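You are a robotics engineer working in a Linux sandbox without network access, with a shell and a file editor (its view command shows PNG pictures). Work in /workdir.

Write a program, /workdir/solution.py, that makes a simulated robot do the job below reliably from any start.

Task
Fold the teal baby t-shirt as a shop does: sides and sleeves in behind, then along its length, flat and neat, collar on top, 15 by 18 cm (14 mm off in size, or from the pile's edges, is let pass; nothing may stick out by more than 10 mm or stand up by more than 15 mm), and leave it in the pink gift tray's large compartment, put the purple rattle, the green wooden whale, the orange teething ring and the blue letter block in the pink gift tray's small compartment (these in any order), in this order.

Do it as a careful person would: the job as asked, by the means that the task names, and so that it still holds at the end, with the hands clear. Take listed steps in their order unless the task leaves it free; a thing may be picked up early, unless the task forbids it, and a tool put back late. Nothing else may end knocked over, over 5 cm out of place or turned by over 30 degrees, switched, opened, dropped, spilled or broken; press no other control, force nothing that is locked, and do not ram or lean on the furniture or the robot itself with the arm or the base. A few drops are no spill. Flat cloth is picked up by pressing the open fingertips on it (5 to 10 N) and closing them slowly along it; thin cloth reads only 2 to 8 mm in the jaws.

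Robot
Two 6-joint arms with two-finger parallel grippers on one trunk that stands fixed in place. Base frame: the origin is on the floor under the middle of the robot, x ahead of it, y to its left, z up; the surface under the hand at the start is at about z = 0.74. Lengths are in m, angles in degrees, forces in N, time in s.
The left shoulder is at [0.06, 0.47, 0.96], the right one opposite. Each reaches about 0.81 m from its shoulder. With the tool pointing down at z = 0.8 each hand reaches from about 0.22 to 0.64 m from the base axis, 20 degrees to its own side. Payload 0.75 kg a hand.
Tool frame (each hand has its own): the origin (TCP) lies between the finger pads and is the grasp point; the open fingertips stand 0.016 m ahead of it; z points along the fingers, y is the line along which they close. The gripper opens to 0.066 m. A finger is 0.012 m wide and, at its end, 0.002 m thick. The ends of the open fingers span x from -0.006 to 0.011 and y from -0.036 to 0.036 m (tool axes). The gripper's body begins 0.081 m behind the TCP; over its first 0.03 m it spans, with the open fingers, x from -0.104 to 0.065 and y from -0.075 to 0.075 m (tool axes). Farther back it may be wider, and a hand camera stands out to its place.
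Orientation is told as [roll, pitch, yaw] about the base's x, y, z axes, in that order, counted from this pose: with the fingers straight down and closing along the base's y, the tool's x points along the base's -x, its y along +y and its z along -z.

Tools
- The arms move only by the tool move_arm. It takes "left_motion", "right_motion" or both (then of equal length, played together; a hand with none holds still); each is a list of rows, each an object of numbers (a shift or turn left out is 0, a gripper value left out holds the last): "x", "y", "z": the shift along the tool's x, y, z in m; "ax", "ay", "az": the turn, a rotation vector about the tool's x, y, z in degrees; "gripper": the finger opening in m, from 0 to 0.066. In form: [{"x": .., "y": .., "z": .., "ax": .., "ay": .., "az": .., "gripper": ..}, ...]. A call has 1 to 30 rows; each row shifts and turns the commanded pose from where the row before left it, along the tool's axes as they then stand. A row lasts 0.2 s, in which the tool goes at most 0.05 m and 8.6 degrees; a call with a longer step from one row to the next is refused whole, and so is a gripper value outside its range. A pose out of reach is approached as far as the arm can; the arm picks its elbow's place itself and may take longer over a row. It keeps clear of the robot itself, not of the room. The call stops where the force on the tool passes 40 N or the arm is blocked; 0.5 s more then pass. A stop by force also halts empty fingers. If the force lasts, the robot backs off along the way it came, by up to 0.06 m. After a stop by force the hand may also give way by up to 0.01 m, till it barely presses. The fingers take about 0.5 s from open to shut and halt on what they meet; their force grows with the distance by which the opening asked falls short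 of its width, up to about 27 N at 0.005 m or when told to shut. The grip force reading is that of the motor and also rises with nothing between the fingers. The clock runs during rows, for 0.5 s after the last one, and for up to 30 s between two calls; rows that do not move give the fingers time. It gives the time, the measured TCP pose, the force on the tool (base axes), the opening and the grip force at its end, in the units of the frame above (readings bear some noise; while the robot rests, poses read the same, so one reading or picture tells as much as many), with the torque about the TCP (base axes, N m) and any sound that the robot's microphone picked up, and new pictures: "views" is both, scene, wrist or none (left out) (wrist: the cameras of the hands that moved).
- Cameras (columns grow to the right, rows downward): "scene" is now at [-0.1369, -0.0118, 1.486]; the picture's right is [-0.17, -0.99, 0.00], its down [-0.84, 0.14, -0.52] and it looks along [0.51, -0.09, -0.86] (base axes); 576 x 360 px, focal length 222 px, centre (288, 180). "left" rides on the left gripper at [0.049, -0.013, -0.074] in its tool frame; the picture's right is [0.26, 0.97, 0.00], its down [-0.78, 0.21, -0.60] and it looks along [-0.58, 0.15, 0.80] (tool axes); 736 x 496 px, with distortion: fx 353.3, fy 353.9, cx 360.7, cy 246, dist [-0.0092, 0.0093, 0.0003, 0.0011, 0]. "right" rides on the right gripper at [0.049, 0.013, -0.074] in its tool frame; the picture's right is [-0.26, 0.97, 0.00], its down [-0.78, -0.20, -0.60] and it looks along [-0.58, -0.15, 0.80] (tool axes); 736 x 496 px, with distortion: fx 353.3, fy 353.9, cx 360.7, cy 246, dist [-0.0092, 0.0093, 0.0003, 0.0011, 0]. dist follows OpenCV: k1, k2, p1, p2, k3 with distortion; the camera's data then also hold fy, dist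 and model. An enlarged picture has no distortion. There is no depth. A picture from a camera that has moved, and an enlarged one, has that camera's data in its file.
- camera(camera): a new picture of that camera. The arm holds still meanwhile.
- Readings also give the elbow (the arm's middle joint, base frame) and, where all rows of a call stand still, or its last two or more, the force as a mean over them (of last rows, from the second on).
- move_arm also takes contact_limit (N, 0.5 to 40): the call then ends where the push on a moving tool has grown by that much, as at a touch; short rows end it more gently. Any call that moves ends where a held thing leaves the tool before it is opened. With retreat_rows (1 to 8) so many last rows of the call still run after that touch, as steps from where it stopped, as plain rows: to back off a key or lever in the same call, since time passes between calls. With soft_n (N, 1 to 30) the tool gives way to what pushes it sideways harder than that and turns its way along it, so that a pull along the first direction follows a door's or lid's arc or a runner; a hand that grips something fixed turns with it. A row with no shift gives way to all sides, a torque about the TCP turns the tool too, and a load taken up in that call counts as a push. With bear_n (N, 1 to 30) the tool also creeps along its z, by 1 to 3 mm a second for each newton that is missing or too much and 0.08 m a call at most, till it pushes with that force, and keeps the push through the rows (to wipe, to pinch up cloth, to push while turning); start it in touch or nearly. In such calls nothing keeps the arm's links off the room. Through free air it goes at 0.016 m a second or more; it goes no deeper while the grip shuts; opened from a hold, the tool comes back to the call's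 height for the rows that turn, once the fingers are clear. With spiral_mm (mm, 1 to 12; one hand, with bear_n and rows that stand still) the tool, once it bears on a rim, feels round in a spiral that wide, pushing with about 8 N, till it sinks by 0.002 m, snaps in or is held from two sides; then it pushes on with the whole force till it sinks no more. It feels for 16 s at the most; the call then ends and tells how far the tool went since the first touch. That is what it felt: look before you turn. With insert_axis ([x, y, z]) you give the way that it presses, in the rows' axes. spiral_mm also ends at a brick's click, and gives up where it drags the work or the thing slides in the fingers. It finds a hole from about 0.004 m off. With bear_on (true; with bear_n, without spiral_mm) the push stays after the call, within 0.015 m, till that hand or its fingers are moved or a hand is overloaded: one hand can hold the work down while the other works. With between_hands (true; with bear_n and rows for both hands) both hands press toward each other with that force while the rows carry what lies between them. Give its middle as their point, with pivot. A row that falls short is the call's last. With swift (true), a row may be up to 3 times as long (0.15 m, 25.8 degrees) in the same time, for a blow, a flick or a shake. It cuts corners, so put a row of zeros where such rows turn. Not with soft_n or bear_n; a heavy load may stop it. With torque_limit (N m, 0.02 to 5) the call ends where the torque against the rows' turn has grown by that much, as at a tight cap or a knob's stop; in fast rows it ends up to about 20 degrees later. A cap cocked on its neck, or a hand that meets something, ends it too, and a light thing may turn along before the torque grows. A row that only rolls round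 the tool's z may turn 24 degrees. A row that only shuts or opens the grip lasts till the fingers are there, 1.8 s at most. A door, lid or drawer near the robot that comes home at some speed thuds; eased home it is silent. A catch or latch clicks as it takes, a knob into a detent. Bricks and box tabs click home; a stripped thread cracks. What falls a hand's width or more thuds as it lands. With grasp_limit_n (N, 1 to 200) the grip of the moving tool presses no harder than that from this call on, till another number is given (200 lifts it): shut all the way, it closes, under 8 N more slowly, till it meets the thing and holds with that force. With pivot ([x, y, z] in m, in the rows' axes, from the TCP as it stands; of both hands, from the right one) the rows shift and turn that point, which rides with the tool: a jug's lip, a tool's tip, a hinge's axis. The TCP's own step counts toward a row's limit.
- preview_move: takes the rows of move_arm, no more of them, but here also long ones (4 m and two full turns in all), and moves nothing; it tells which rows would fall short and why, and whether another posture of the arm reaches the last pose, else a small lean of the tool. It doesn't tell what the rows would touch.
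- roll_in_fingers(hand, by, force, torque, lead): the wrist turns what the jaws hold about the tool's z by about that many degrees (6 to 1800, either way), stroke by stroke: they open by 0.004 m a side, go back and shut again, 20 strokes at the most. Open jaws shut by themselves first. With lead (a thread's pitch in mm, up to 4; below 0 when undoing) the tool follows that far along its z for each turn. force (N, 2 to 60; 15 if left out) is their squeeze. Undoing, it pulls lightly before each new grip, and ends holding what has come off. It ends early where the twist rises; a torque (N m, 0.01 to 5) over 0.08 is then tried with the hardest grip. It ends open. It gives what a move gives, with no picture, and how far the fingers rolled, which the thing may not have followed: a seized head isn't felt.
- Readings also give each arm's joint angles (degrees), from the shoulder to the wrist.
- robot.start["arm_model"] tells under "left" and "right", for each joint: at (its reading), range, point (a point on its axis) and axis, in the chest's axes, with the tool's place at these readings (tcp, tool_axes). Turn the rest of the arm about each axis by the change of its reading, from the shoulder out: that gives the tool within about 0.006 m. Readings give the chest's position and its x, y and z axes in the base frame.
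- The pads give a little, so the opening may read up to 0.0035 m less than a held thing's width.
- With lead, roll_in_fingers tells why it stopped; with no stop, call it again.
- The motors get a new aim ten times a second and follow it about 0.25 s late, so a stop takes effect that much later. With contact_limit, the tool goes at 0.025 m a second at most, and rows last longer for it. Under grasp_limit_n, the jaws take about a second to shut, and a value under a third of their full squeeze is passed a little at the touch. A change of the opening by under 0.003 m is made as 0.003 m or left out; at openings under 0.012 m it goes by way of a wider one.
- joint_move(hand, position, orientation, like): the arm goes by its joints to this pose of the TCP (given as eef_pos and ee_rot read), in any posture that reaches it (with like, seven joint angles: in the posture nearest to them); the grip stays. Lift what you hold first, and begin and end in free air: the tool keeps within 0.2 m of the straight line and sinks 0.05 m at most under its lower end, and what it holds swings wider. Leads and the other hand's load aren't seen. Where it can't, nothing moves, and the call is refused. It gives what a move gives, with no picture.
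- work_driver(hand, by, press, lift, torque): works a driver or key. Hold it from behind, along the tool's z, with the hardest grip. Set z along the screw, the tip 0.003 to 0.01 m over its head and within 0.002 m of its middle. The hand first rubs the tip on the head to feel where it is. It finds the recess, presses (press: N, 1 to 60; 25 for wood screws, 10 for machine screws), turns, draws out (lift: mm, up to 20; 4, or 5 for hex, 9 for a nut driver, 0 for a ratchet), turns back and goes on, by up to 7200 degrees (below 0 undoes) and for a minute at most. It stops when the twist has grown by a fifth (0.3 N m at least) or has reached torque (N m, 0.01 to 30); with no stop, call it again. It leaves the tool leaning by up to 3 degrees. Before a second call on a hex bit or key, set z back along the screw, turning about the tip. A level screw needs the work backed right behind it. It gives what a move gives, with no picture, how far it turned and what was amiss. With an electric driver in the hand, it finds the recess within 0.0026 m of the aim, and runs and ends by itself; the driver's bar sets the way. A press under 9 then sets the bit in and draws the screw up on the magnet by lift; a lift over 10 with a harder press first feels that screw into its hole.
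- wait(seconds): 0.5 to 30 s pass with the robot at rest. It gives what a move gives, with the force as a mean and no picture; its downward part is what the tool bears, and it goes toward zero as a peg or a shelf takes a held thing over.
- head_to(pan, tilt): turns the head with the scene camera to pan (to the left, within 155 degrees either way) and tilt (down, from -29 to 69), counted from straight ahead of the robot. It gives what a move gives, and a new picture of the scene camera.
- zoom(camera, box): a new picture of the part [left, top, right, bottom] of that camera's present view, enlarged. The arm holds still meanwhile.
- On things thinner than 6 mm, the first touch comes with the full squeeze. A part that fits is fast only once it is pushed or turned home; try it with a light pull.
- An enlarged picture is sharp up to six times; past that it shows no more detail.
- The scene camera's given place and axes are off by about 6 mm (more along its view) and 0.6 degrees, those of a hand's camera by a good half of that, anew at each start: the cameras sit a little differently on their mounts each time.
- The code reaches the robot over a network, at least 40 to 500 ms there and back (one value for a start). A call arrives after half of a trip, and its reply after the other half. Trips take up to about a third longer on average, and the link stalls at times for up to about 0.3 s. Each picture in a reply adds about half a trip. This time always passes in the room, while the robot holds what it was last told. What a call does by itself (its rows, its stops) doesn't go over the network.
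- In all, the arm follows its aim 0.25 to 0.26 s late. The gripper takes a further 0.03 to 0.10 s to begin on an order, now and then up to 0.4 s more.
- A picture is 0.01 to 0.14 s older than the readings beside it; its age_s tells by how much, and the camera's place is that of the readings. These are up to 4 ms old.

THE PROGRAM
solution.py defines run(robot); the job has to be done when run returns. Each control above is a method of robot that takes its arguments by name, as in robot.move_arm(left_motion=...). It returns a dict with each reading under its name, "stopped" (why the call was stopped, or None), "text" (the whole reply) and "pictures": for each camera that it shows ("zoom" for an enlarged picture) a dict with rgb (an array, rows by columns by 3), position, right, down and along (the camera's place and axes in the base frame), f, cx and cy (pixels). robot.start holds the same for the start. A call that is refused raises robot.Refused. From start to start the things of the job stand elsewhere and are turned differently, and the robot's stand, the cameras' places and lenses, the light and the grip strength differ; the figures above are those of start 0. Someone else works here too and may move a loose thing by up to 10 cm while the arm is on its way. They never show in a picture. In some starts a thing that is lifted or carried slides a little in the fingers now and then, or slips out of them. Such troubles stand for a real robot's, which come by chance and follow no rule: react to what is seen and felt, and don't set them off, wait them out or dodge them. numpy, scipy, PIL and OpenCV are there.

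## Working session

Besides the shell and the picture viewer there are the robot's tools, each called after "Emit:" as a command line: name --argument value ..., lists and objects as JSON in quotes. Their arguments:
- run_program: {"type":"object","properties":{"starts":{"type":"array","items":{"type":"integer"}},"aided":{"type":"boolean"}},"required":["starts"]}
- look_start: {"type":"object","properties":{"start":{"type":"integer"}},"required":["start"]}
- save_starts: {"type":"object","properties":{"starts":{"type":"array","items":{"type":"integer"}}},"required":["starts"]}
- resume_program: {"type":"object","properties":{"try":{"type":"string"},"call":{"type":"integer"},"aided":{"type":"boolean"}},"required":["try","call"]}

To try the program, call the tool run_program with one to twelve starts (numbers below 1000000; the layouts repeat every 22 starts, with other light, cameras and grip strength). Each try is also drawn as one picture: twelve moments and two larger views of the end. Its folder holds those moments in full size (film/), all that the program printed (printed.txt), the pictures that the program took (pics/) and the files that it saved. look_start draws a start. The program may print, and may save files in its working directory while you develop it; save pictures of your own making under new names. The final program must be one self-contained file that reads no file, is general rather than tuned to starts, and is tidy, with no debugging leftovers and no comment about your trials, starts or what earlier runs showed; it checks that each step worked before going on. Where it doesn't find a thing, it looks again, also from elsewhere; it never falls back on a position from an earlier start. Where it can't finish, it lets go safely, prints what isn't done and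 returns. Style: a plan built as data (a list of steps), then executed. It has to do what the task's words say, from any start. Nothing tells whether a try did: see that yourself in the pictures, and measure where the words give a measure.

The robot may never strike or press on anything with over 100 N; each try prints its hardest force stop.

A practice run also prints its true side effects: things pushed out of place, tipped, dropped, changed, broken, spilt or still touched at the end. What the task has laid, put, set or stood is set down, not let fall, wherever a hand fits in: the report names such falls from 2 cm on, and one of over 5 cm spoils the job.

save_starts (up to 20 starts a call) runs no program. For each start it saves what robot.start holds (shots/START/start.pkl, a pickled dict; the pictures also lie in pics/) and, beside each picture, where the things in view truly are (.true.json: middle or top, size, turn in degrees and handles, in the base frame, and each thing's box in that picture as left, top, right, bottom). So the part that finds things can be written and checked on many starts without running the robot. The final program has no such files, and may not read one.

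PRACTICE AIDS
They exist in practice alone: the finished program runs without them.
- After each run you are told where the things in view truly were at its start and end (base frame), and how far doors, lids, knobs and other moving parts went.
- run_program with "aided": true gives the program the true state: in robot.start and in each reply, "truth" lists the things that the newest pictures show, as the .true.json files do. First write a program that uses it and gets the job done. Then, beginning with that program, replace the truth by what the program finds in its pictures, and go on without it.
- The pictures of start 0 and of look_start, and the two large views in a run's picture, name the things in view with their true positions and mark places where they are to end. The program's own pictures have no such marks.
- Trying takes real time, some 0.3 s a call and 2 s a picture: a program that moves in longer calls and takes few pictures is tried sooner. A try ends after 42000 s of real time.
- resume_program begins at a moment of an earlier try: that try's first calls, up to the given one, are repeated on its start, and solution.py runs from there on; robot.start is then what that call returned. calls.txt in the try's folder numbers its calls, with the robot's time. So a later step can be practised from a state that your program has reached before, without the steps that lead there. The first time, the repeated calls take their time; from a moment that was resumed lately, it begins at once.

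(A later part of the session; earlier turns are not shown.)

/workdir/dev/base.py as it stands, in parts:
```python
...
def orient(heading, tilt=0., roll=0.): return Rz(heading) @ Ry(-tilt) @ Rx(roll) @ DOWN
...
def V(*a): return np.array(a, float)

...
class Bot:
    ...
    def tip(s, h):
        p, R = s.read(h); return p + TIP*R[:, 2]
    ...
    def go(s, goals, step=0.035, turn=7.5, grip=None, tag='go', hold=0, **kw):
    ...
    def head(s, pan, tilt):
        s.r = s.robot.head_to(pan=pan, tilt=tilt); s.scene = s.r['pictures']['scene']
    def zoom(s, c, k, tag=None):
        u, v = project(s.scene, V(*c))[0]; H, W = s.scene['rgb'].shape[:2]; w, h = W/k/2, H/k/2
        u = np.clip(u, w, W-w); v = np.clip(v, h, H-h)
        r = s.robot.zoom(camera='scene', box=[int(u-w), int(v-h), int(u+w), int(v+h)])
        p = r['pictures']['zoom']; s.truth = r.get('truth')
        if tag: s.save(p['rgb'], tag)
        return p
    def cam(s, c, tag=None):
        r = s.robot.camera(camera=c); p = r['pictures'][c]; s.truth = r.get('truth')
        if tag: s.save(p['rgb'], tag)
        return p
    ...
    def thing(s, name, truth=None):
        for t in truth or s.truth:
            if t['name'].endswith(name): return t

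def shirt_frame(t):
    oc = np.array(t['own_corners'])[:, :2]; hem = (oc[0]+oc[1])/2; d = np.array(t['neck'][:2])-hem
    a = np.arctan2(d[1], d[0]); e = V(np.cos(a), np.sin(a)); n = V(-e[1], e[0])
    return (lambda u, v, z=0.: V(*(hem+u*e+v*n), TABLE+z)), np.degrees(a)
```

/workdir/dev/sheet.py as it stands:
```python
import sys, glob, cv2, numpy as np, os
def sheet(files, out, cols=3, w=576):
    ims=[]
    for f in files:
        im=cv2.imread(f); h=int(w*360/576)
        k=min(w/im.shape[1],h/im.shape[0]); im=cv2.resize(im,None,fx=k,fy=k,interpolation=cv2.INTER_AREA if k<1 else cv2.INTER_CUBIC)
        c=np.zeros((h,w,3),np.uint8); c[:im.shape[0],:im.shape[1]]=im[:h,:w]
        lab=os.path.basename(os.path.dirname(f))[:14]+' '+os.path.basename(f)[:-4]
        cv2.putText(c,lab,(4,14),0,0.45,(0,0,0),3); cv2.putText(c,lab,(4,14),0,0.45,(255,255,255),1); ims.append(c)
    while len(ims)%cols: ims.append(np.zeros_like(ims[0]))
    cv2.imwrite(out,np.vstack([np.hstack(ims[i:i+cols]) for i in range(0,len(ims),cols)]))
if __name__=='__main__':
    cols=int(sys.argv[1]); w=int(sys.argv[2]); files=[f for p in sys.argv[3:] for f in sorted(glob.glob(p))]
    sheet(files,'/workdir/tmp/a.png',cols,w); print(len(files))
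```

View /workdir/tmp/a.png

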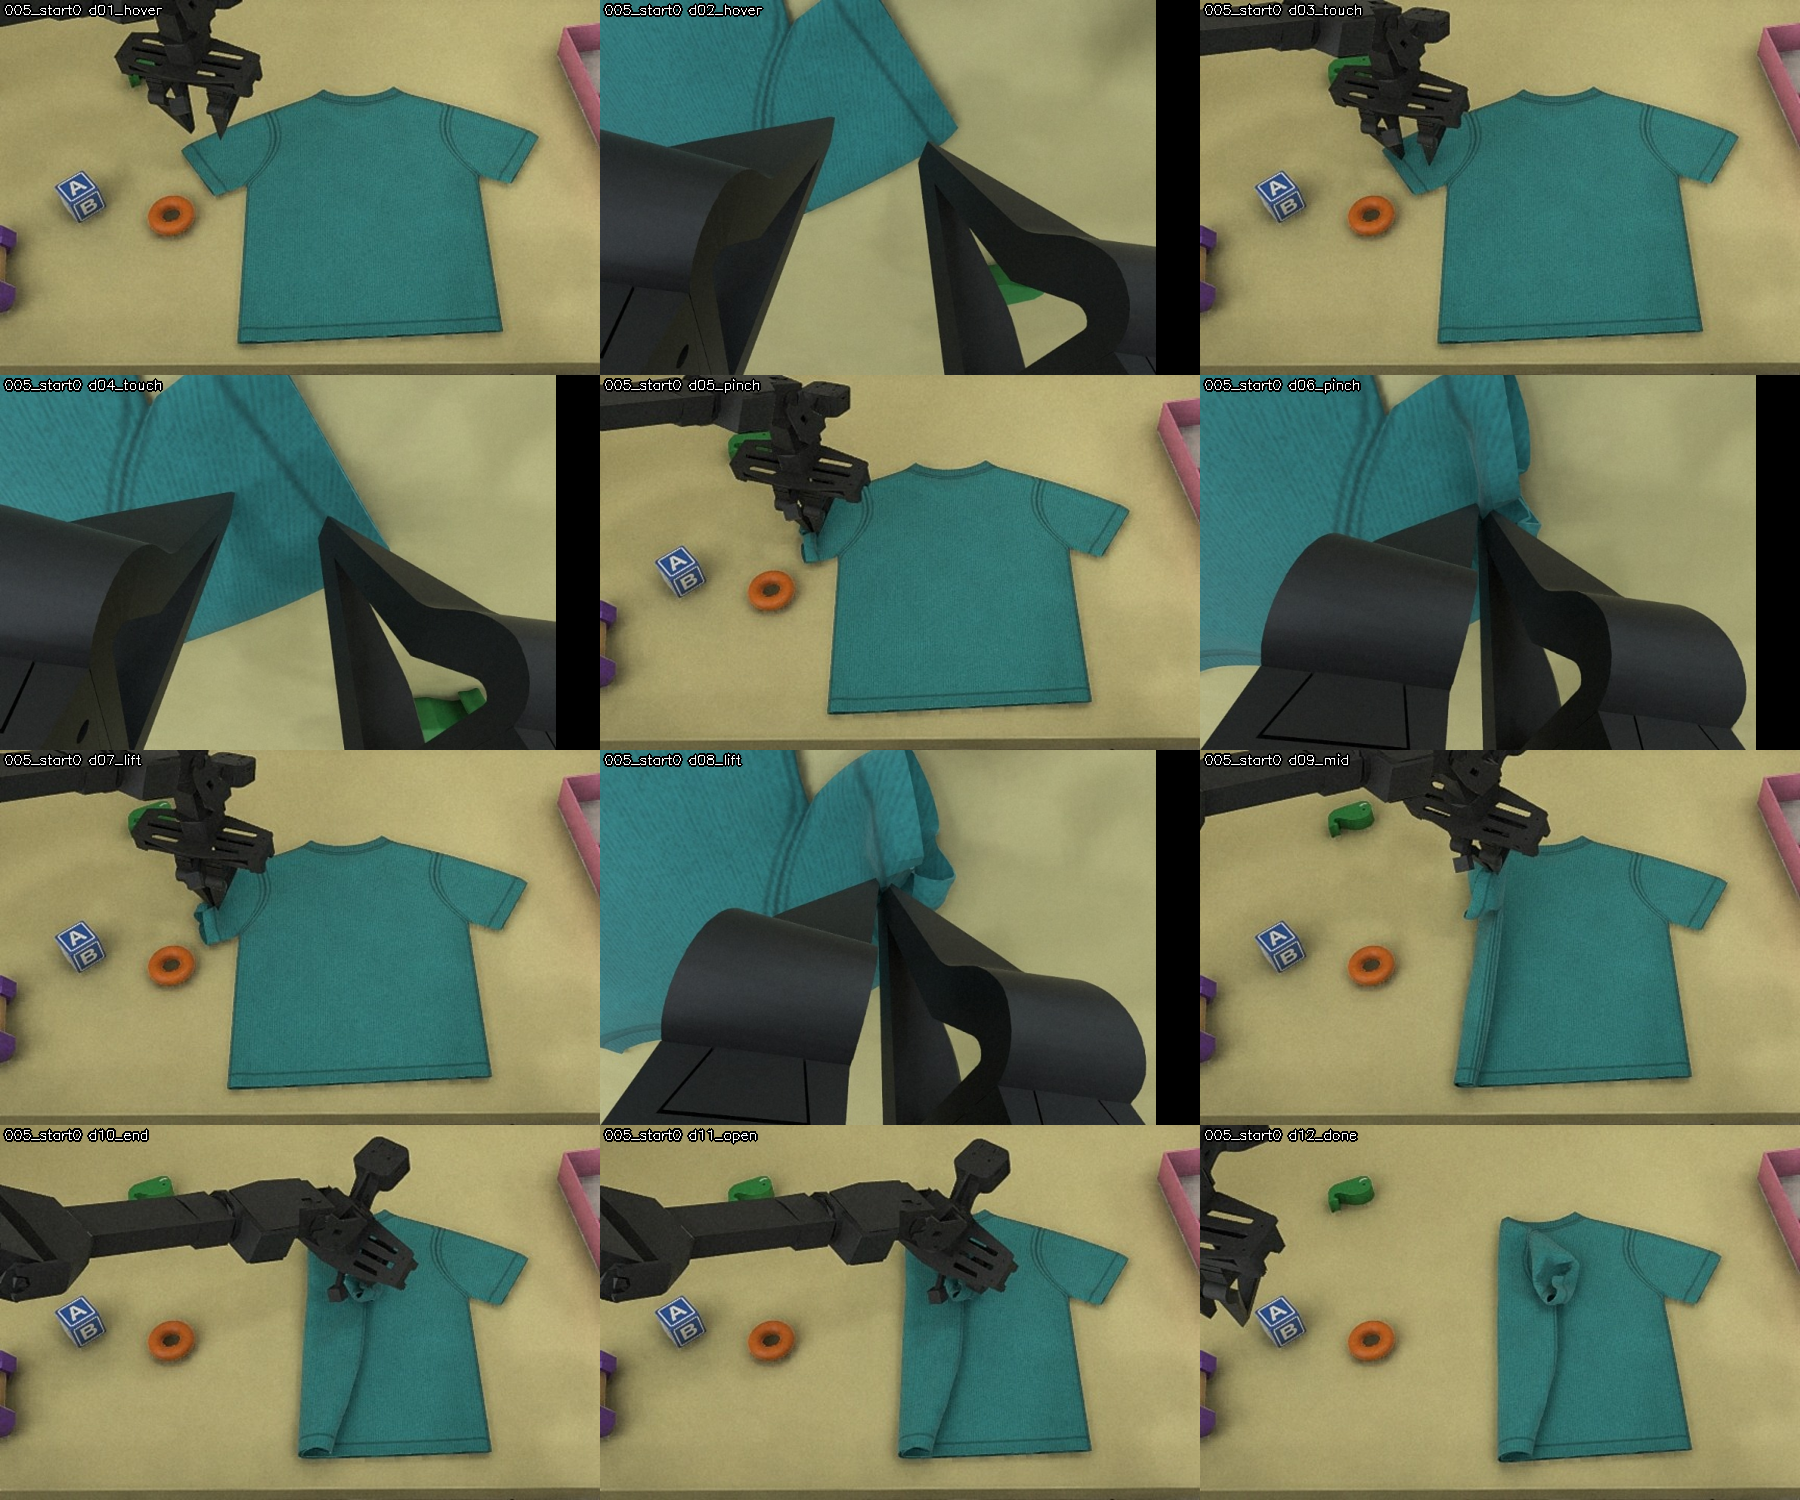

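```bash
cd /workdir; cat > dev/e2.py <<'E'
def run(robot):
    import pickle, os
    print(os.getcwd(), time.time())
    b = Bot(robot); sh = b.thing('shirt', robot.start['truth']); S, ang = shirt_frame(sh)
    D = []
    def rec(kind, p): D.append((kind, {k: v for k, v in b.r.items() if k not in ('pictures', 'truth')}, {**p, 'rgb': cv2.imencode('.jpg', p['rgb'], [cv2.IMWRITE_JPEG_QUALITY, 96])[1]}, dict(b.cmd)))
    b.head(0, 52)
    b.go({'right': (V(0.3, -0.45, 0.98), orient(0)), 'left': (V(0.3, 0.45, 0.98), orient(0))}, grip=0.066, step=0.045)
    rec('scene', b.scene); rec('scene', b.zoom(S(0.17, 0), 2)); rec('scene', b.zoom(S(0.17, 0), 3.2))
    for c in ((0.27, 0.11), (0.27, -0.11), (0.07, 0)): rec('scene', b.zoom(S(*c), 6))
    poses = [(0.27, 0.22, 0.95, -40, 0), (0.27, 0.05, 0.93, -10, 0), (0.27, 0.0, 0.86, 10, 0), (0.35, 0.15, 0.86, -30, 0), (0.42, 0.1, 0.83, -30, 0),
             (0.45, 0.0, 0.85, -50, 15), (0.48, 0.22, 0.85, -90, 0), (0.58, 0.2, 0.88, -130, 0), (0.4, 0.28, 0.9, -80, -15), (0.3, 0.2, 0.82, -50, 0), (0.3, -0.08, 0.86, 0, 0), (0.27, 0.22, 0.95, -40, 0)]
    for h, sg in (('left', 1), ('right', -1)):
        for x, y, z, hd, t in poses:
            b.go({h: (V(x, sg*y, z), orient(sg*hd, t))}, step=0.045, turn=8.4, hold=2)
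            rec(h, b.cam(h)); rec('tip_'+h, b.zoom(b.tip(h), 6))
        b.go({h: (V(0.3, sg*0.45, 0.98), orient(0))}, step=0.045)
    pickle.dump((sh, robot.start['arm_model'], D, robot.start['truth']), open('cal.pkl', 'wb'))
    print(time.time())
E
cat dev/base.py dev/e2.py > solution.py
```

```text
(no output)
```

Emit:
run_program --starts '[0,3,7,10]' --aided true

```text
start 0: the program ran to its end; ended at 87 s after 81 calls; force stops 0; side effects: none; picture: runs/006_start0/film.png
truly, at the start (base frame, m): pink gift tray's large compartment top [0.474, -0.369, 0.744], turned -80.0 degrees; teal baby t-shirt middle [0.445, 0.018, 0.742], its own corners (two of the hem, then the upper outer ends) [[0.269, -0.125, 0.742], [0.256, 0.143, 0.745], [0.522, 0.231, 0.743], [0.542, -0.187, 0.743]], the middle of its top edge [0.605, 0.026, 0.742], 100% lying open; purple rattle middle [0.339, 0.403, 0.756], turned 14.0 degrees; pink gift tray's small compartment top [0.639, -0.341, 0.744], turned -80.0 degrees; green wooden whale middle [0.646, 0.297, 0.75], turned -63.0 degrees; orange teething ring middle [0.414, 0.233, 0.748], turned 60.0 degrees; blue letter block middle [0.432, 0.336, 0.758], turned -48.0 degrees; pink gift tray middle [0.532, -0.36, 0.765], turned -80.0 degrees
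truly, at the end (base frame, m): pink gift tray's large compartment top [0.474, -0.369, 0.744], turned -80.0 degrees; teal baby t-shirt middle [0.445, 0.018, 0.742], its own corners (two of the hem, then the upper outer ends) [[0.269, -0.125, 0.742], [0.256, 0.143, 0.745], [0.522, 0.231, 0.743], [0.542, -0.187, 0.743]], the middle of its top edge [0.605, 0.026, 0.742], 100% lying open; purple rattle middle [0.339, 0.403, 0.756], turned 14.0 degrees; pink gift tray's small compartment top [0.639, -0.341, 0.744], turned -80.0 degrees; green wooden whale middle [0.646, 0.297, 0.75], turned -63.0 degrees; orange teething ring middle [0.414, 0.233, 0.748], turned 60.0 degrees; blue letter block middle [0.432, 0.336, 0.758], turned -48.0 degrees; pink gift tray middle [0.532, -0.36, 0.765], turned -80.0 degrees; blue marble box middle [0.34, -0.755, 0.758], turned -85.0 degrees; green puzzle box middle [0.44, -0.755, 0.758], turned -93.0 degrees
5, 3.35, 0.34] op 0.0659 g 0.2 
go         w35 t33.4 | l tip [0.4021 0.2773 0.8952] dev [ 2.2 -2.7 -4.9] drot [0.2 0.3 0.1] F [7.89, -5.27, -1.64] op 0.0659 g 0.1 
go         w38 t36.5 | l tip [0.3001 0.2029 0.8167] dev [ 0.2  2.6 -3.3] drot [ 0.9  0.3 -0.2] F [4.97, -6.23, -2.61] op 0.0659 g 0.1 
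go         w41 t39.9 | l tip [ 0.3025 -0.0723  0.8586] dev [ 2.4  7.6 -1.4] drot [ 0.3 -0.5 -1.7] F [-2.6, 6.5, 0.5] op 0.0659 g 0.0 
go         w45 t43.9 | l tip [0.2799 0.2316 0.9432] dev [ 9.8 11.5 -6.8] drot [ 0.3 -0.3 -1.5] F [4.9, -5.13, 0.02] op 0.0659 g 0.0 
go         w48 t46.8 | l tip [0.3123 0.4587 0.9728] dev [12.4  8.8 -7.2] drot [-0.2  0.4 -1.6] F [-1.6, 0.8, -5.4] op 0.0659 g 0.2 
go         w49 t49.2 | r tip [ 0.2673 -0.2213  0.9502] dev [-2.7 -1.4  0.2] drot [ 0.3 -0.2 -0.2] F [-3.64, -3.95, -0.46] op 0.0659 g 0.1 
go         w52 t52.2 | r tip [ 0.271  -0.0522  0.9328] dev [ 0.9 -2.3  2.8] drot [ 0.4 -0.3  0.1] F [-3.64, -7.02, -1.83] op 0.0659 g 0.1 
go         w55 t55.0 | r tip [ 0.2704 -0.002   0.864 ] dev [ 0.3 -2.   4. ] drot [-0.2 -0.3  0.2] F [-3.66, -8.3, 0.79] op 0.0659 g 0.1 
go         w58 t58.1 | r tip [ 0.3511 -0.149   0.8543] dev [ 1.2  1.2 -5.7] drot [-0.6  0.5 -0.1] F [7.14, 7.28, -2.08] op 0.0659 g 0.0 
go         w61 t60.9 | r tip [ 0.4186 -0.0975  0.8338] dev [-1.5  2.4  3.8] drot [ 0.2 -0.2  0.1] F [-6.53, -6.54, 0.32] op 0.0659 g 0.1 
go         w64 t63.6 | r tip [ 4.491e-01 -4.000e-04  8.551e-01] dev [-0.8 -0.4  5.1] drot [-0.   0.3 -0.1] F [-7.29, -8.57, 0.71] op 0.0659 g 0.0 
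go         w67 t67.2 | r tip [ 0.4811 -0.219   0.8421] dev [ 1.4  1.  -7.9] drot [-0.1  1.1 -0.3] F [9.88, 5.82, -3.28] op 0.0659 g 0.0 
go         w71 t70.3 | r tip [ 0.5777 -0.1967  0.8806] dev [-2.1  3.2  0.6] drot [0.2 0.6 0.1] F [-10.87, -5.71, -0.57] op 0.0659 g 0.1 
go         w74 t74.0 | r tip [ 0.3998 -0.2805  0.8949] dev [-0.  -0.6 -5.1] drot [0.1 0.7 0. ] F [7.61, 5.36, -1.54] op 0.0659 g 0.1 
go         w77 t77.0 | r tip [ 0.3002 -0.2016  0.8177] dev [ 0.3 -1.5 -2.3] drot [-0.5  0.4  0.2] F [5.04, 5.66, -2.57] op 0.0659 g 0.1 
go         w80 t80.2 | r tip [0.2976 0.0734 0.8594] dev [-2.5 -6.5 -0.6] drot [-0.3 -0.2  1.4] F [-3.7, -9.0, 0.8] op 0.0659 g 0.0 
go         w84 t84.2 | r tip [ 0.2772 -0.2232  0.9464] dev [ 7.2 -3.3 -3.6] drot [ 0.3 -0.2  1.1] F [4.7, 5.36, -1.03] op 0.0659 g 0.0 
go         w87 t87.2 | r tip [ 0.3083 -0.4549  0.9743] dev [ 8.4 -5.1 -5.7] drot [0.9 0.5 1.3] F [-1.0, -0.5, -4.8] op 0.0659 g 0.0 
1798813903.3836982

start 3: the program ran to its end; ended at 61 s after 81 calls; force stops 0; side effects: none; picture: runs/006_start3/film.png
truly, at the start (base frame, m): pink gift tray's large compartment top [0.445, -0.353, 0.744], turned -101.0 degrees; teal baby t-shirt middle [0.45, 0.045, 0.742], its own corners (two of the hem, then the upper outer ends) [[0.263, -0.083, 0.742], [0.273, 0.186, 0.745], [0.545, 0.25, 0.743], [0.53, -0.168, 0.743]], the middle of its top edge [0.61, 0.039, 0.742], 100% lying open; purple rattle middle [0.383, 0.471, 0.756], turned 67.0 degrees; pink gift tray's small compartment top [0.608, -0.386, 0.744], turned -101.0 degrees; green wooden whale middle [0.536, 0.299, 0.75], turned -32.0 degrees; orange teething ring middle [0.386, 0.292, 0.748], turned -120.0 degrees; blue letter block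 middle [0.549, 0.408, 0.758], turned 83.0 degrees
truly, at the end (base frame, m): pink gift tray's large compartment top [0.445, -0.353, 0.744], turned -101.0 degrees; teal baby t-shirt middle [0.45, 0.045, 0.742], its own corners (two of the hem, then the upper outer ends) [[0.263, -0.083, 0.742], [0.273, 0.186, 0.745], [0.545, 0.25, 0.743], [0.53, -0.168, 0.743]], the middle of its top edge [0.61, 0.039, 0.742], 100% lying open; purple rattle middle [0.383, 0.471, 0.756], turned 67.0 degrees; pink gift tray's small compartment top [0.608, -0.386, 0.744], turned -101.0 degrees; green wooden whale middle [0.536, 0.299, 0.75], turned -32.0 degrees; orange teething ring middle [0.386, 0.292, 0.748], turned -120.0 degrees; blue letter block middle [0.549, 0.408, 0.758], turned 83.0 degrees; pink gift tray middle [0.502, -0.364, 0.765], turned -101.0 degrees; blue marble box middle [0.34, -0.755, 0.758], turned -85.0 degrees; green puzzle box middle [0.44, -0.755, 0.758], turned -93.0 degrees
9, 6.58, -1.15] op 0.0659 g 0.0 
go         w27 t22.9 | l tip [0.4012 0.2792 0.8948] dev [ 1.4 -0.8 -5.3] drot [ 0.2  0.6 -0.1] F [7.77, -4.69, -2.08] op 0.0659 g 0.1 
go         w29 t24.8 | l tip [0.3004 0.2006 0.8173] dev [ 0.4  0.4 -2.7] drot [ 0.6  0.1 -0.1] F [4.74, -6.0, -2.72] op 0.0659 g 0.0 
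go         w32 t27.4 | l tip [ 0.3012 -0.0715  0.8558] dev [ 1.1  8.3 -4.2] drot [ 0.9 -0.2 -1.3] F [-1.5, 2.7, 0.2] op 0.0659 g 0.0 
go         w35 t30.6 | l tip [0.2765 0.2251 0.9466] dev [ 6.4  5.  -3.4] drot [ 0.3 -0.3 -0.8] F [4.46, -5.12, -0.59] op 0.0659 g 0.0 
go         w38 t32.5 | l tip [0.3087 0.4558 0.9739] dev [ 8.8  5.9 -6.1] drot [-0.5  0.5 -1.2] F [1.1, 0.3, -4.5] op 0.0659 g 0.1 
go         w39 t34.7 | r tip [ 0.2686 -0.2211  0.9512] dev [-1.4 -1.2  1.2] drot [ 0.4  0.  -0.2] F [-3.16, -3.17, -0.45] op 0.0659 g 0.1 
go         w41 t36.7 | r tip [ 0.2694 -0.0514  0.9332] dev [-0.6 -1.5  3.2] drot [ 0.4 -0.1  0.5] F [-3.34, -6.58, -1.2] op 0.0659 g 0.1 
go         w44 t38.5 | r tip [ 0.2701 -0.0027  0.8638] dev [ 0.  -2.7  3.8] drot [-0.  -0.2  0.1] F [-3.33, -8.17, 0.15] op 0.0659 g 0.0 
go         w46 t40.7 | r tip [ 0.3494 -0.1499  0.8554] dev [-0.4  0.3 -4.6] drot [-0.6  0.8 -0.4] F [6.46, 6.96, -2.1] op 0.0659 g 0.1 
go         w48 t42.4 | r tip [ 0.4179 -0.0982  0.8328] dev [-2.   1.7  2.8] drot [ 0.2  0.2 -0.2] F [-6.1, -6.59, 0.6] op 0.0659 g 0.1 
go         w51 t44.2 | r tip [ 4.475e-01 -4.000e-04  8.520e-01] dev [-2.4 -0.4  2. ] drot [ 0.1  0.4 -0.2] F [-6.78, -8.21, 1.09] op 0.0659 g 0.2 
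go         w53 t46.6 | r tip [ 0.4789 -0.218   0.8405] dev [-0.8  1.9 -9.5] drot [ 0.3  1.2 -0.3] F [9.38, 5.47, -3.28] op 0.0659 g 0.0 
go         w56 t48.8 | r tip [ 0.5783 -0.1961  0.8806] dev [-1.7  3.7  0.6] drot [ 0.7  0.2 -0. ] F [-10.94, -5.92, -0.91] op 0.0659 g 0.0 
go         w59 t51.4 | r tip [ 0.3998 -0.2785  0.8953] dev [ 0.1  1.4 -4.7] drot [0.3 0.9 0. ] F [7.45, 4.77, -1.65] op 0.0659 g 0.1 
go         w61 t53.4 | r tip [ 0.3003 -0.1979  0.817 ] dev [ 0.5  2.2 -3. ] drot [-0.2  0.6  0.5] F [4.84, 5.49, -3.45] op 0.0659 g 0.0 
go         w64 t55.9 | r tip [0.3003 0.0742 0.8611] dev [ 0.2 -5.8  1.1] drot [ 0.1 -0.2  1.4] F [-2.3, -4.5, 0.9] op 0.0659 g 0.0 
go         w67 t59.0 | r tip [ 0.2771 -0.2258  0.9454] dev [ 7.2 -5.8 -4.6] drot [0.2 0.3 1.4] F [4.58, 4.8, -0.52] op 0.0659 g 0.0 
go         w70 t60.9 | r tip [ 0.3091 -0.4565  0.9727] dev [ 9.3 -6.8 -7.3] drot [1.  0.7 1.6] F [-1.0, -0.7, -3.2] op 0.0659 g 0.0 
1798813887.300668

start 7: the program ran to its end; ended at 59 s after 81 calls; force stops 0; side effects: none; picture: runs/006_start7/film.png
truly, at the start (base frame, m): pink gift tray's large compartment top [0.426, -0.319, 0.744], turned -100.0 degrees; teal baby t-shirt middle [0.432, 0.022, 0.742], its own corners (two of the hem, then the upper outer ends) [[0.241, -0.1, 0.742], [0.259, 0.168, 0.745], [0.533, 0.224, 0.743], [0.505, -0.193, 0.743]], the middle of its top edge [0.592, 0.011, 0.742], 100% lying open; purple rattle middle [0.317, 0.301, 0.756], turned -83.0 degrees; pink gift tray's small compartment top [0.59, -0.349, 0.744], turned -100.0 degrees; green wooden whale middle [0.488, 0.393, 0.75], turned 81.0 degrees; orange teething ring middle [0.408, 0.258, 0.748], turned -81.0 degrees; blue letter block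 middle [0.399, 0.455, 0.758], turned -31.0 degrees
truly, at the end (base frame, m): pink gift tray's large compartment top [0.426, -0.319, 0.744], turned -100.0 degrees; teal baby t-shirt middle [0.432, 0.022, 0.742], its own corners (two of the hem, then the upper outer ends) [[0.241, -0.1, 0.742], [0.259, 0.168, 0.745], [0.533, 0.224, 0.743], [0.505, -0.193, 0.743]], the middle of its top edge [0.592, 0.011, 0.742], 100% lying open; purple rattle middle [0.317, 0.301, 0.756], turned -83.0 degrees; pink gift tray's small compartment top [0.59, -0.349, 0.744], turned -100.0 degrees; green wooden whale middle [0.488, 0.393, 0.75], turned 81.0 degrees; orange teething ring middle [0.408, 0.258, 0.748], turned -81.0 degrees; blue letter block middle [0.399, 0.455, 0.758], turned -31.0 degrees; pink gift tray middle [0.483, -0.329, 0.765], turned -100.0 degrees; blue marble box middle [0.29, -0.755, 0.758], turned -85.0 degrees; green puzzle box middle [0.39, -0.755, 0.758], turned -93.0 degrees; orange jacks box middle [0.49, -0.765, 0.755], turned -83.0 degrees
.27, 7.46, -1.42] op 0.0660 g 0.0 
go         w26 t22.5 | l tip [0.4006 0.2817 0.8958] dev [ 0.8  1.7 -4.3] drot [0.2 0.5 0. ] F [7.78, -5.43, -0.74] op 0.0660 g 0.0 
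go         w29 t24.4 | l tip [0.3055 0.2025 0.8153] dev [ 5.5  2.3 -4.7] drot [ 0.6 -0.1 -0.4] F [5.03, -5.46, -2.45] op 0.0660 g 0.1 
go         w32 t26.7 | l tip [ 0.3032 -0.0709  0.8573] dev [ 3.   8.9 -2.7] drot [ 0.6 -0.6 -1.1] F [-4.5, 10.8, -0.5] op 0.0660 g 0.0 
go         w35 t29.7 | l tip [0.2789 0.2258 0.9463] dev [ 8.8  5.7 -3.7] drot [ 0.3 -0.5 -0.8] F [4.64, -5.43, -0.16] op 0.0660 g 0.0 
go         w37 t31.6 | l tip [0.3097 0.4552 0.974 ] dev [ 9.8  5.3 -6. ] drot [-0.2  0.5 -1.1] F [0.4, -0.4, -5.5] op 0.0660 g 0.1 
go         w39 t33.8 | r tip [ 0.2661 -0.2219  0.948 ] dev [-3.8 -2.  -2. ] drot [ 0.2  0.3 -0.1] F [-4.03, -4.58, -1.22] op 0.0660 g 0.0 
go         w41 t35.7 | r tip [ 0.2672 -0.0502  0.932 ] dev [-2.8 -0.2  2. ] drot [ 0.1 -0.1  0.1] F [-4.1, -8.29, -2.15] op 0.0660 g 0.1 
go         w43 t37.4 | r tip [ 0.2708 -0.0023  0.8609] dev [ 0.8 -2.2  0.9] drot [-0.3  0.2  0.1] F [-4.03, -9.7, -0.07] op 0.0660 g 0.1 
go         w46 t39.6 | r tip [ 0.3478 -0.1499  0.8554] dev [-2.   0.2 -4.6] drot [-0.4  0.8 -0.2] F [6.61, 7.51, -1.77] op 0.0660 g 0.1 
go         w48 t41.3 | r tip [ 0.417  -0.0992  0.8325] dev [-2.9  0.8  2.5] drot [ 0.2  0.3 -0.1] F [-7.49, -7.42, -0.06] op 0.0660 g 0.0 
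go         w51 t43.0 | r tip [ 0.4496 -0.0031  0.8512] dev [-0.3 -3.   1.2] drot [-0.2  0.4 -0.3] F [-7.58, -9.16, 0.53] op 0.0660 g 0.1 
go         w53 t45.4 | r tip [ 0.4812 -0.2163  0.844 ] dev [ 1.5  3.7 -6. ] drot [ 0.   1.1 -0.5] F [10.78, 5.96, -2.73] op 0.0660 g 0.1 
go         w56 t47.5 | r tip [ 0.5776 -0.1969  0.8806] dev [-2.2  3.   0.6] drot [ 0.3  0.7 -0.1] F [-12.9, -6.7, -1.3] op 0.0660 g 0.0 
go         w59 t50.0 | r tip [ 0.3995 -0.2798  0.8953] dev [-0.2  0.1 -4.7] drot [ 0.3  0.8 -0.1] F [8.21, 5.05, -1.86] op 0.0660 g 0.0 
go         w61 t52.0 | r tip [ 0.299  -0.1985  0.8211] dev [-0.9  1.6  1.1] drot [-0.2  0.4  0.4] F [5.43, 6.43, -3.03] op 0.0660 g 0.0 
go         w64 t54.3 | r tip [0.3011 0.0735 0.8603] dev [ 1.  -6.5  0.3] drot [ 0.1 -0.2  0.9] F [-3.4, -7.8, 0.0] op 0.0660 g 0.1 
go         w67 t57.3 | r tip [ 0.2763 -0.2209  0.9457] dev [ 6.3 -1.  -4.3] drot [0.3 0.1 0.6] F [5.08, 5.81, -0.15] op 0.0660 g 0.0 
go         w70 t59.2 | r tip [ 0.3039 -0.4568  0.9751] dev [ 4.1 -7.1 -4.9] drot [1.  0.6 0.9] F [-2.0, 0.0, -3.6] op 0.0660 g 0.0 
1798813886.0042653

start 10: the program ran to its end; ended at 61 s after 81 calls; force stops 0; side effects: none; picture: runs/006_start10/film.png
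truly, at the start (base frame, m): pink gift tray's large compartment top [0.452, -0.333, 0.744], turned -102.0 degrees; teal baby t-shirt middle [0.466, 0.044, 0.742], its own corners (two of the hem, then the upper outer ends) [[0.283, -0.09, 0.742], [0.284, 0.179, 0.745], [0.554, 0.253, 0.743], [0.553, -0.165, 0.743]], the middle of its top edge [0.626, 0.044, 0.742], 100% lying open; purple rattle middle [0.29, 0.339, 0.756], turned 100.0 degrees; pink gift tray's small compartment top [0.614, -0.369, 0.744], turned -102.0 degrees; green wooden whale middle [0.463, 0.324, 0.75], turned -51.0 degrees; orange teething ring middle [0.364, 0.303, 0.748], turned 73.0 degrees; blue letter block middle [0.368, 0.461, 0.758], turned 127.0 degrees; pink gift tray middle [0.509, -0.345, 0.765], turned -102.0 degrees
truly, at the end (base frame, m): pink gift tray's large compartment top [0.452, -0.333, 0.744], turned -102.0 degrees; teal baby t-shirt middle [0.466, 0.044, 0.742], its own corners (two of the hem, then the upper outer ends) [[0.283, -0.09, 0.742], [0.284, 0.179, 0.745], [0.554, 0.253, 0.743], [0.553, -0.165, 0.743]], the middle of its top edge [0.626, 0.044, 0.742], 100% lying open; purple rattle middle [0.29, 0.339, 0.756], turned 100.0 degrees; pink gift tray's small compartment top [0.614, -0.369, 0.744], turned -102.0 degrees; green wooden whale middle [0.463, 0.324, 0.75], turned -51.0 degrees; orange teething ring middle [0.364, 0.303, 0.748], turned 73.0 degrees; blue letter block middle [0.368, 0.461, 0.758], turned 127.0 degrees; pink gift tray middle [0.509, -0.345, 0.765], turned -102.0 degrees; blue marble box middle [0.34, -0.755, 0.758], turned -85.0 degrees; green puzzle box middle [0.44, -0.755, 0.758], turned -93.0 degrees
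F [-12.23, 6.17, -0.68] op 0.0659 g 0.0 
go         w28 t23.3 | l tip [0.4026 0.2795 0.895 ] dev [ 2.7 -0.6 -5.1] drot [ 0.3  0.4 -0. ] F [8.23, -5.52, -1.94] op 0.0659 g 0.1 
go         w30 t25.2 | l tip [0.3044 0.2015 0.817 ] dev [ 4.3  1.3 -3. ] drot [ 0.7 -0.2 -0.2] F [5.2, -5.79, -2.68] op 0.0659 g 0.0 
go         w33 t27.6 | l tip [ 0.3035 -0.073   0.8587] dev [ 3.2  7.  -1.3] drot [-0.  -1.  -1.4] F [-3.8, 8.1, 1.2] op 0.0659 g 0.0 
go         w36 t30.7 | l tip [0.2793 0.227  0.9455] dev [ 9.2  6.9 -4.5] drot [ 0.5 -0.5 -0.9] F [5.25, -6.0, -0.31] op 0.0659 g 0.0 
go         w39 t32.7 | l tip [0.3082 0.4573 0.9737] dev [ 8.3  7.3 -6.3] drot [ 0.1  0.2 -1.2] F [2.3, 0.4, -4.1] op 0.0659 g 0.0 
go         w40 t34.9 | r tip [ 0.2682 -0.2223  0.9508] dev [-1.8 -2.4  0.8] drot [ 0.4  0.1 -0.2] F [-3.75, -4.14, -1.3] op 0.0659 g 0.0 
go         w43 t36.8 | r tip [ 0.2689 -0.0528  0.9316] dev [-1.2 -2.9  1.6] drot [ 0.3 -0.5  0.1] F [-3.72, -7.43, -1.97] op 0.0659 g 0.0 
go         w45 t38.6 | r tip [ 0.2706 -0.0029  0.8624] dev [ 0.6 -2.8  2.4] drot [-0.2 -0.1  0.2] F [-4.14, -8.73, 0.39] op 0.0659 g 0.0 
go         w47 t40.8 | r tip [ 0.3498 -0.1486  0.8553] dev [ 0.   1.5 -4.7] drot [-0.4  0.6 -0.3] F [6.72, 8.03, -1.77] op 0.0659 g 0.0 
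go         w50 t42.5 | r tip [ 0.4183 -0.0992  0.8327] dev [-1.7  0.7  2.7] drot [ 0.3 -0.1 -0.2] F [-7.05, -7.15, -0.06] op 0.0659 g 0.0 
go         w52 t44.3 | r tip [ 0.4498 -0.0017  0.8521] dev [-0.1 -1.6  2.1] drot [-0.1  0.2 -0.3] F [-7.98, -9.18, 0.74] op 0.0659 g 0.1 
go         w55 t46.7 | r tip [ 0.4788 -0.2183  0.8414] dev [-1.   1.7 -8.6] drot [ 0.   0.8 -0.3] F [10.1, 5.81, -3.1] op 0.0659 g 0.1 
go         w57 t48.9 | r tip [ 0.5804 -0.196   0.8844] dev [0.3 3.8 4.4] drot [ 0.8 -0.4 -0. ] F [-9.05, -4.47, -0.16] op 0.0659 g 0.1 
go         w60 t51.5 | r tip [ 0.4003 -0.2786  0.8942] dev [ 0.5  1.3 -5.8] drot [0.4 0.7 0.1] F [7.24, 4.97, -1.32] op 0.0659 g 0.0 
go         w63 t53.5 | r tip [ 0.3007 -0.1993  0.8164] dev [ 0.8  0.7 -3.6] drot [-0.1  0.2  0.4] F [5.54, 5.94, -2.84] op 0.0659 g 0.1 
go         w65 t55.9 | r tip [0.3005 0.0742 0.8641] dev [ 0.4 -5.9  4.1] drot [ 0.3 -0.4  1.3] F [-4.3, -7.8, 1.6] op 0.0659 g 0.0 
go         w68 t58.9 | r tip [ 0.2765 -0.2249  0.9486] dev [ 6.5 -5.  -1.4] drot [ 0.2 -0.1  1.1] F [4.79, 5.3, -0.44] op 0.0659 g 0.0 
go         w71 t61.1 | r tip [ 0.307  -0.4561  0.9718] dev [ 7.2 -6.4 -8.2] drot [1.  0.6 1.4] F [1.7, -0.2, -2.9] op 0.0659 g 0.1 
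1798813888.4379792
```

```bash
cd /workdir; cat > dev/an1.py <<'E'
import sys; sys.path.insert(0,'dev')
from base import *
import pickle
def load(d):
    sh,am,D,truth=pickle.load(open(d+'/cal.pkl','rb'))
    for k,r,p,c in D: p['rgb']=cv2.imdecode(p['rgb'],1)
    return sh,am,D,truth
if __name__=='__main__':
    sh,am,D,truth=load('runs/006_start0')
    import os; os.makedirs('tmp/c',exist_ok=True)
    for i,(k,r,p,c) in enumerate(D): cv2.imwrite('tmp/c/%02d_%s.jpg'%(i,k),p['rgb'][...,::-1])
E
python3 dev/an1.py; head -3 runs/006_start0/printed.txt | cut -c1-200; python3 dev/sheet.py 4 440 'tmp/c/0[3-9]*.jpg' 'tmp/c/1*.jpg' 'tmp/c/2[0-2]*.jpg'
```

```text
/workdir/runs/006_start0 1798813816.7302911
go         w3 t4.2 | r tip [ 0.2993 -0.4484  0.976 ] dev [-0.6  1.4 -4. ] drot [0.6 0.3 0.2] F [6.8, 1.1, 1.4] op 0.0659 g 0.2 | l tip [0.3015 0.4499 0.9816] dev [1.6 0.  1.6] drot [-0.2  0.3  0.1] F 
go         w8 t8.8 | l tip [0.2668 0.2243 0.9485] dev [-3.2  4.2 -1.5] drot [0.3 0.1 0.2] F [-4.04, 4.74, -1.15] op 0.0659 g 0.0 
20
```

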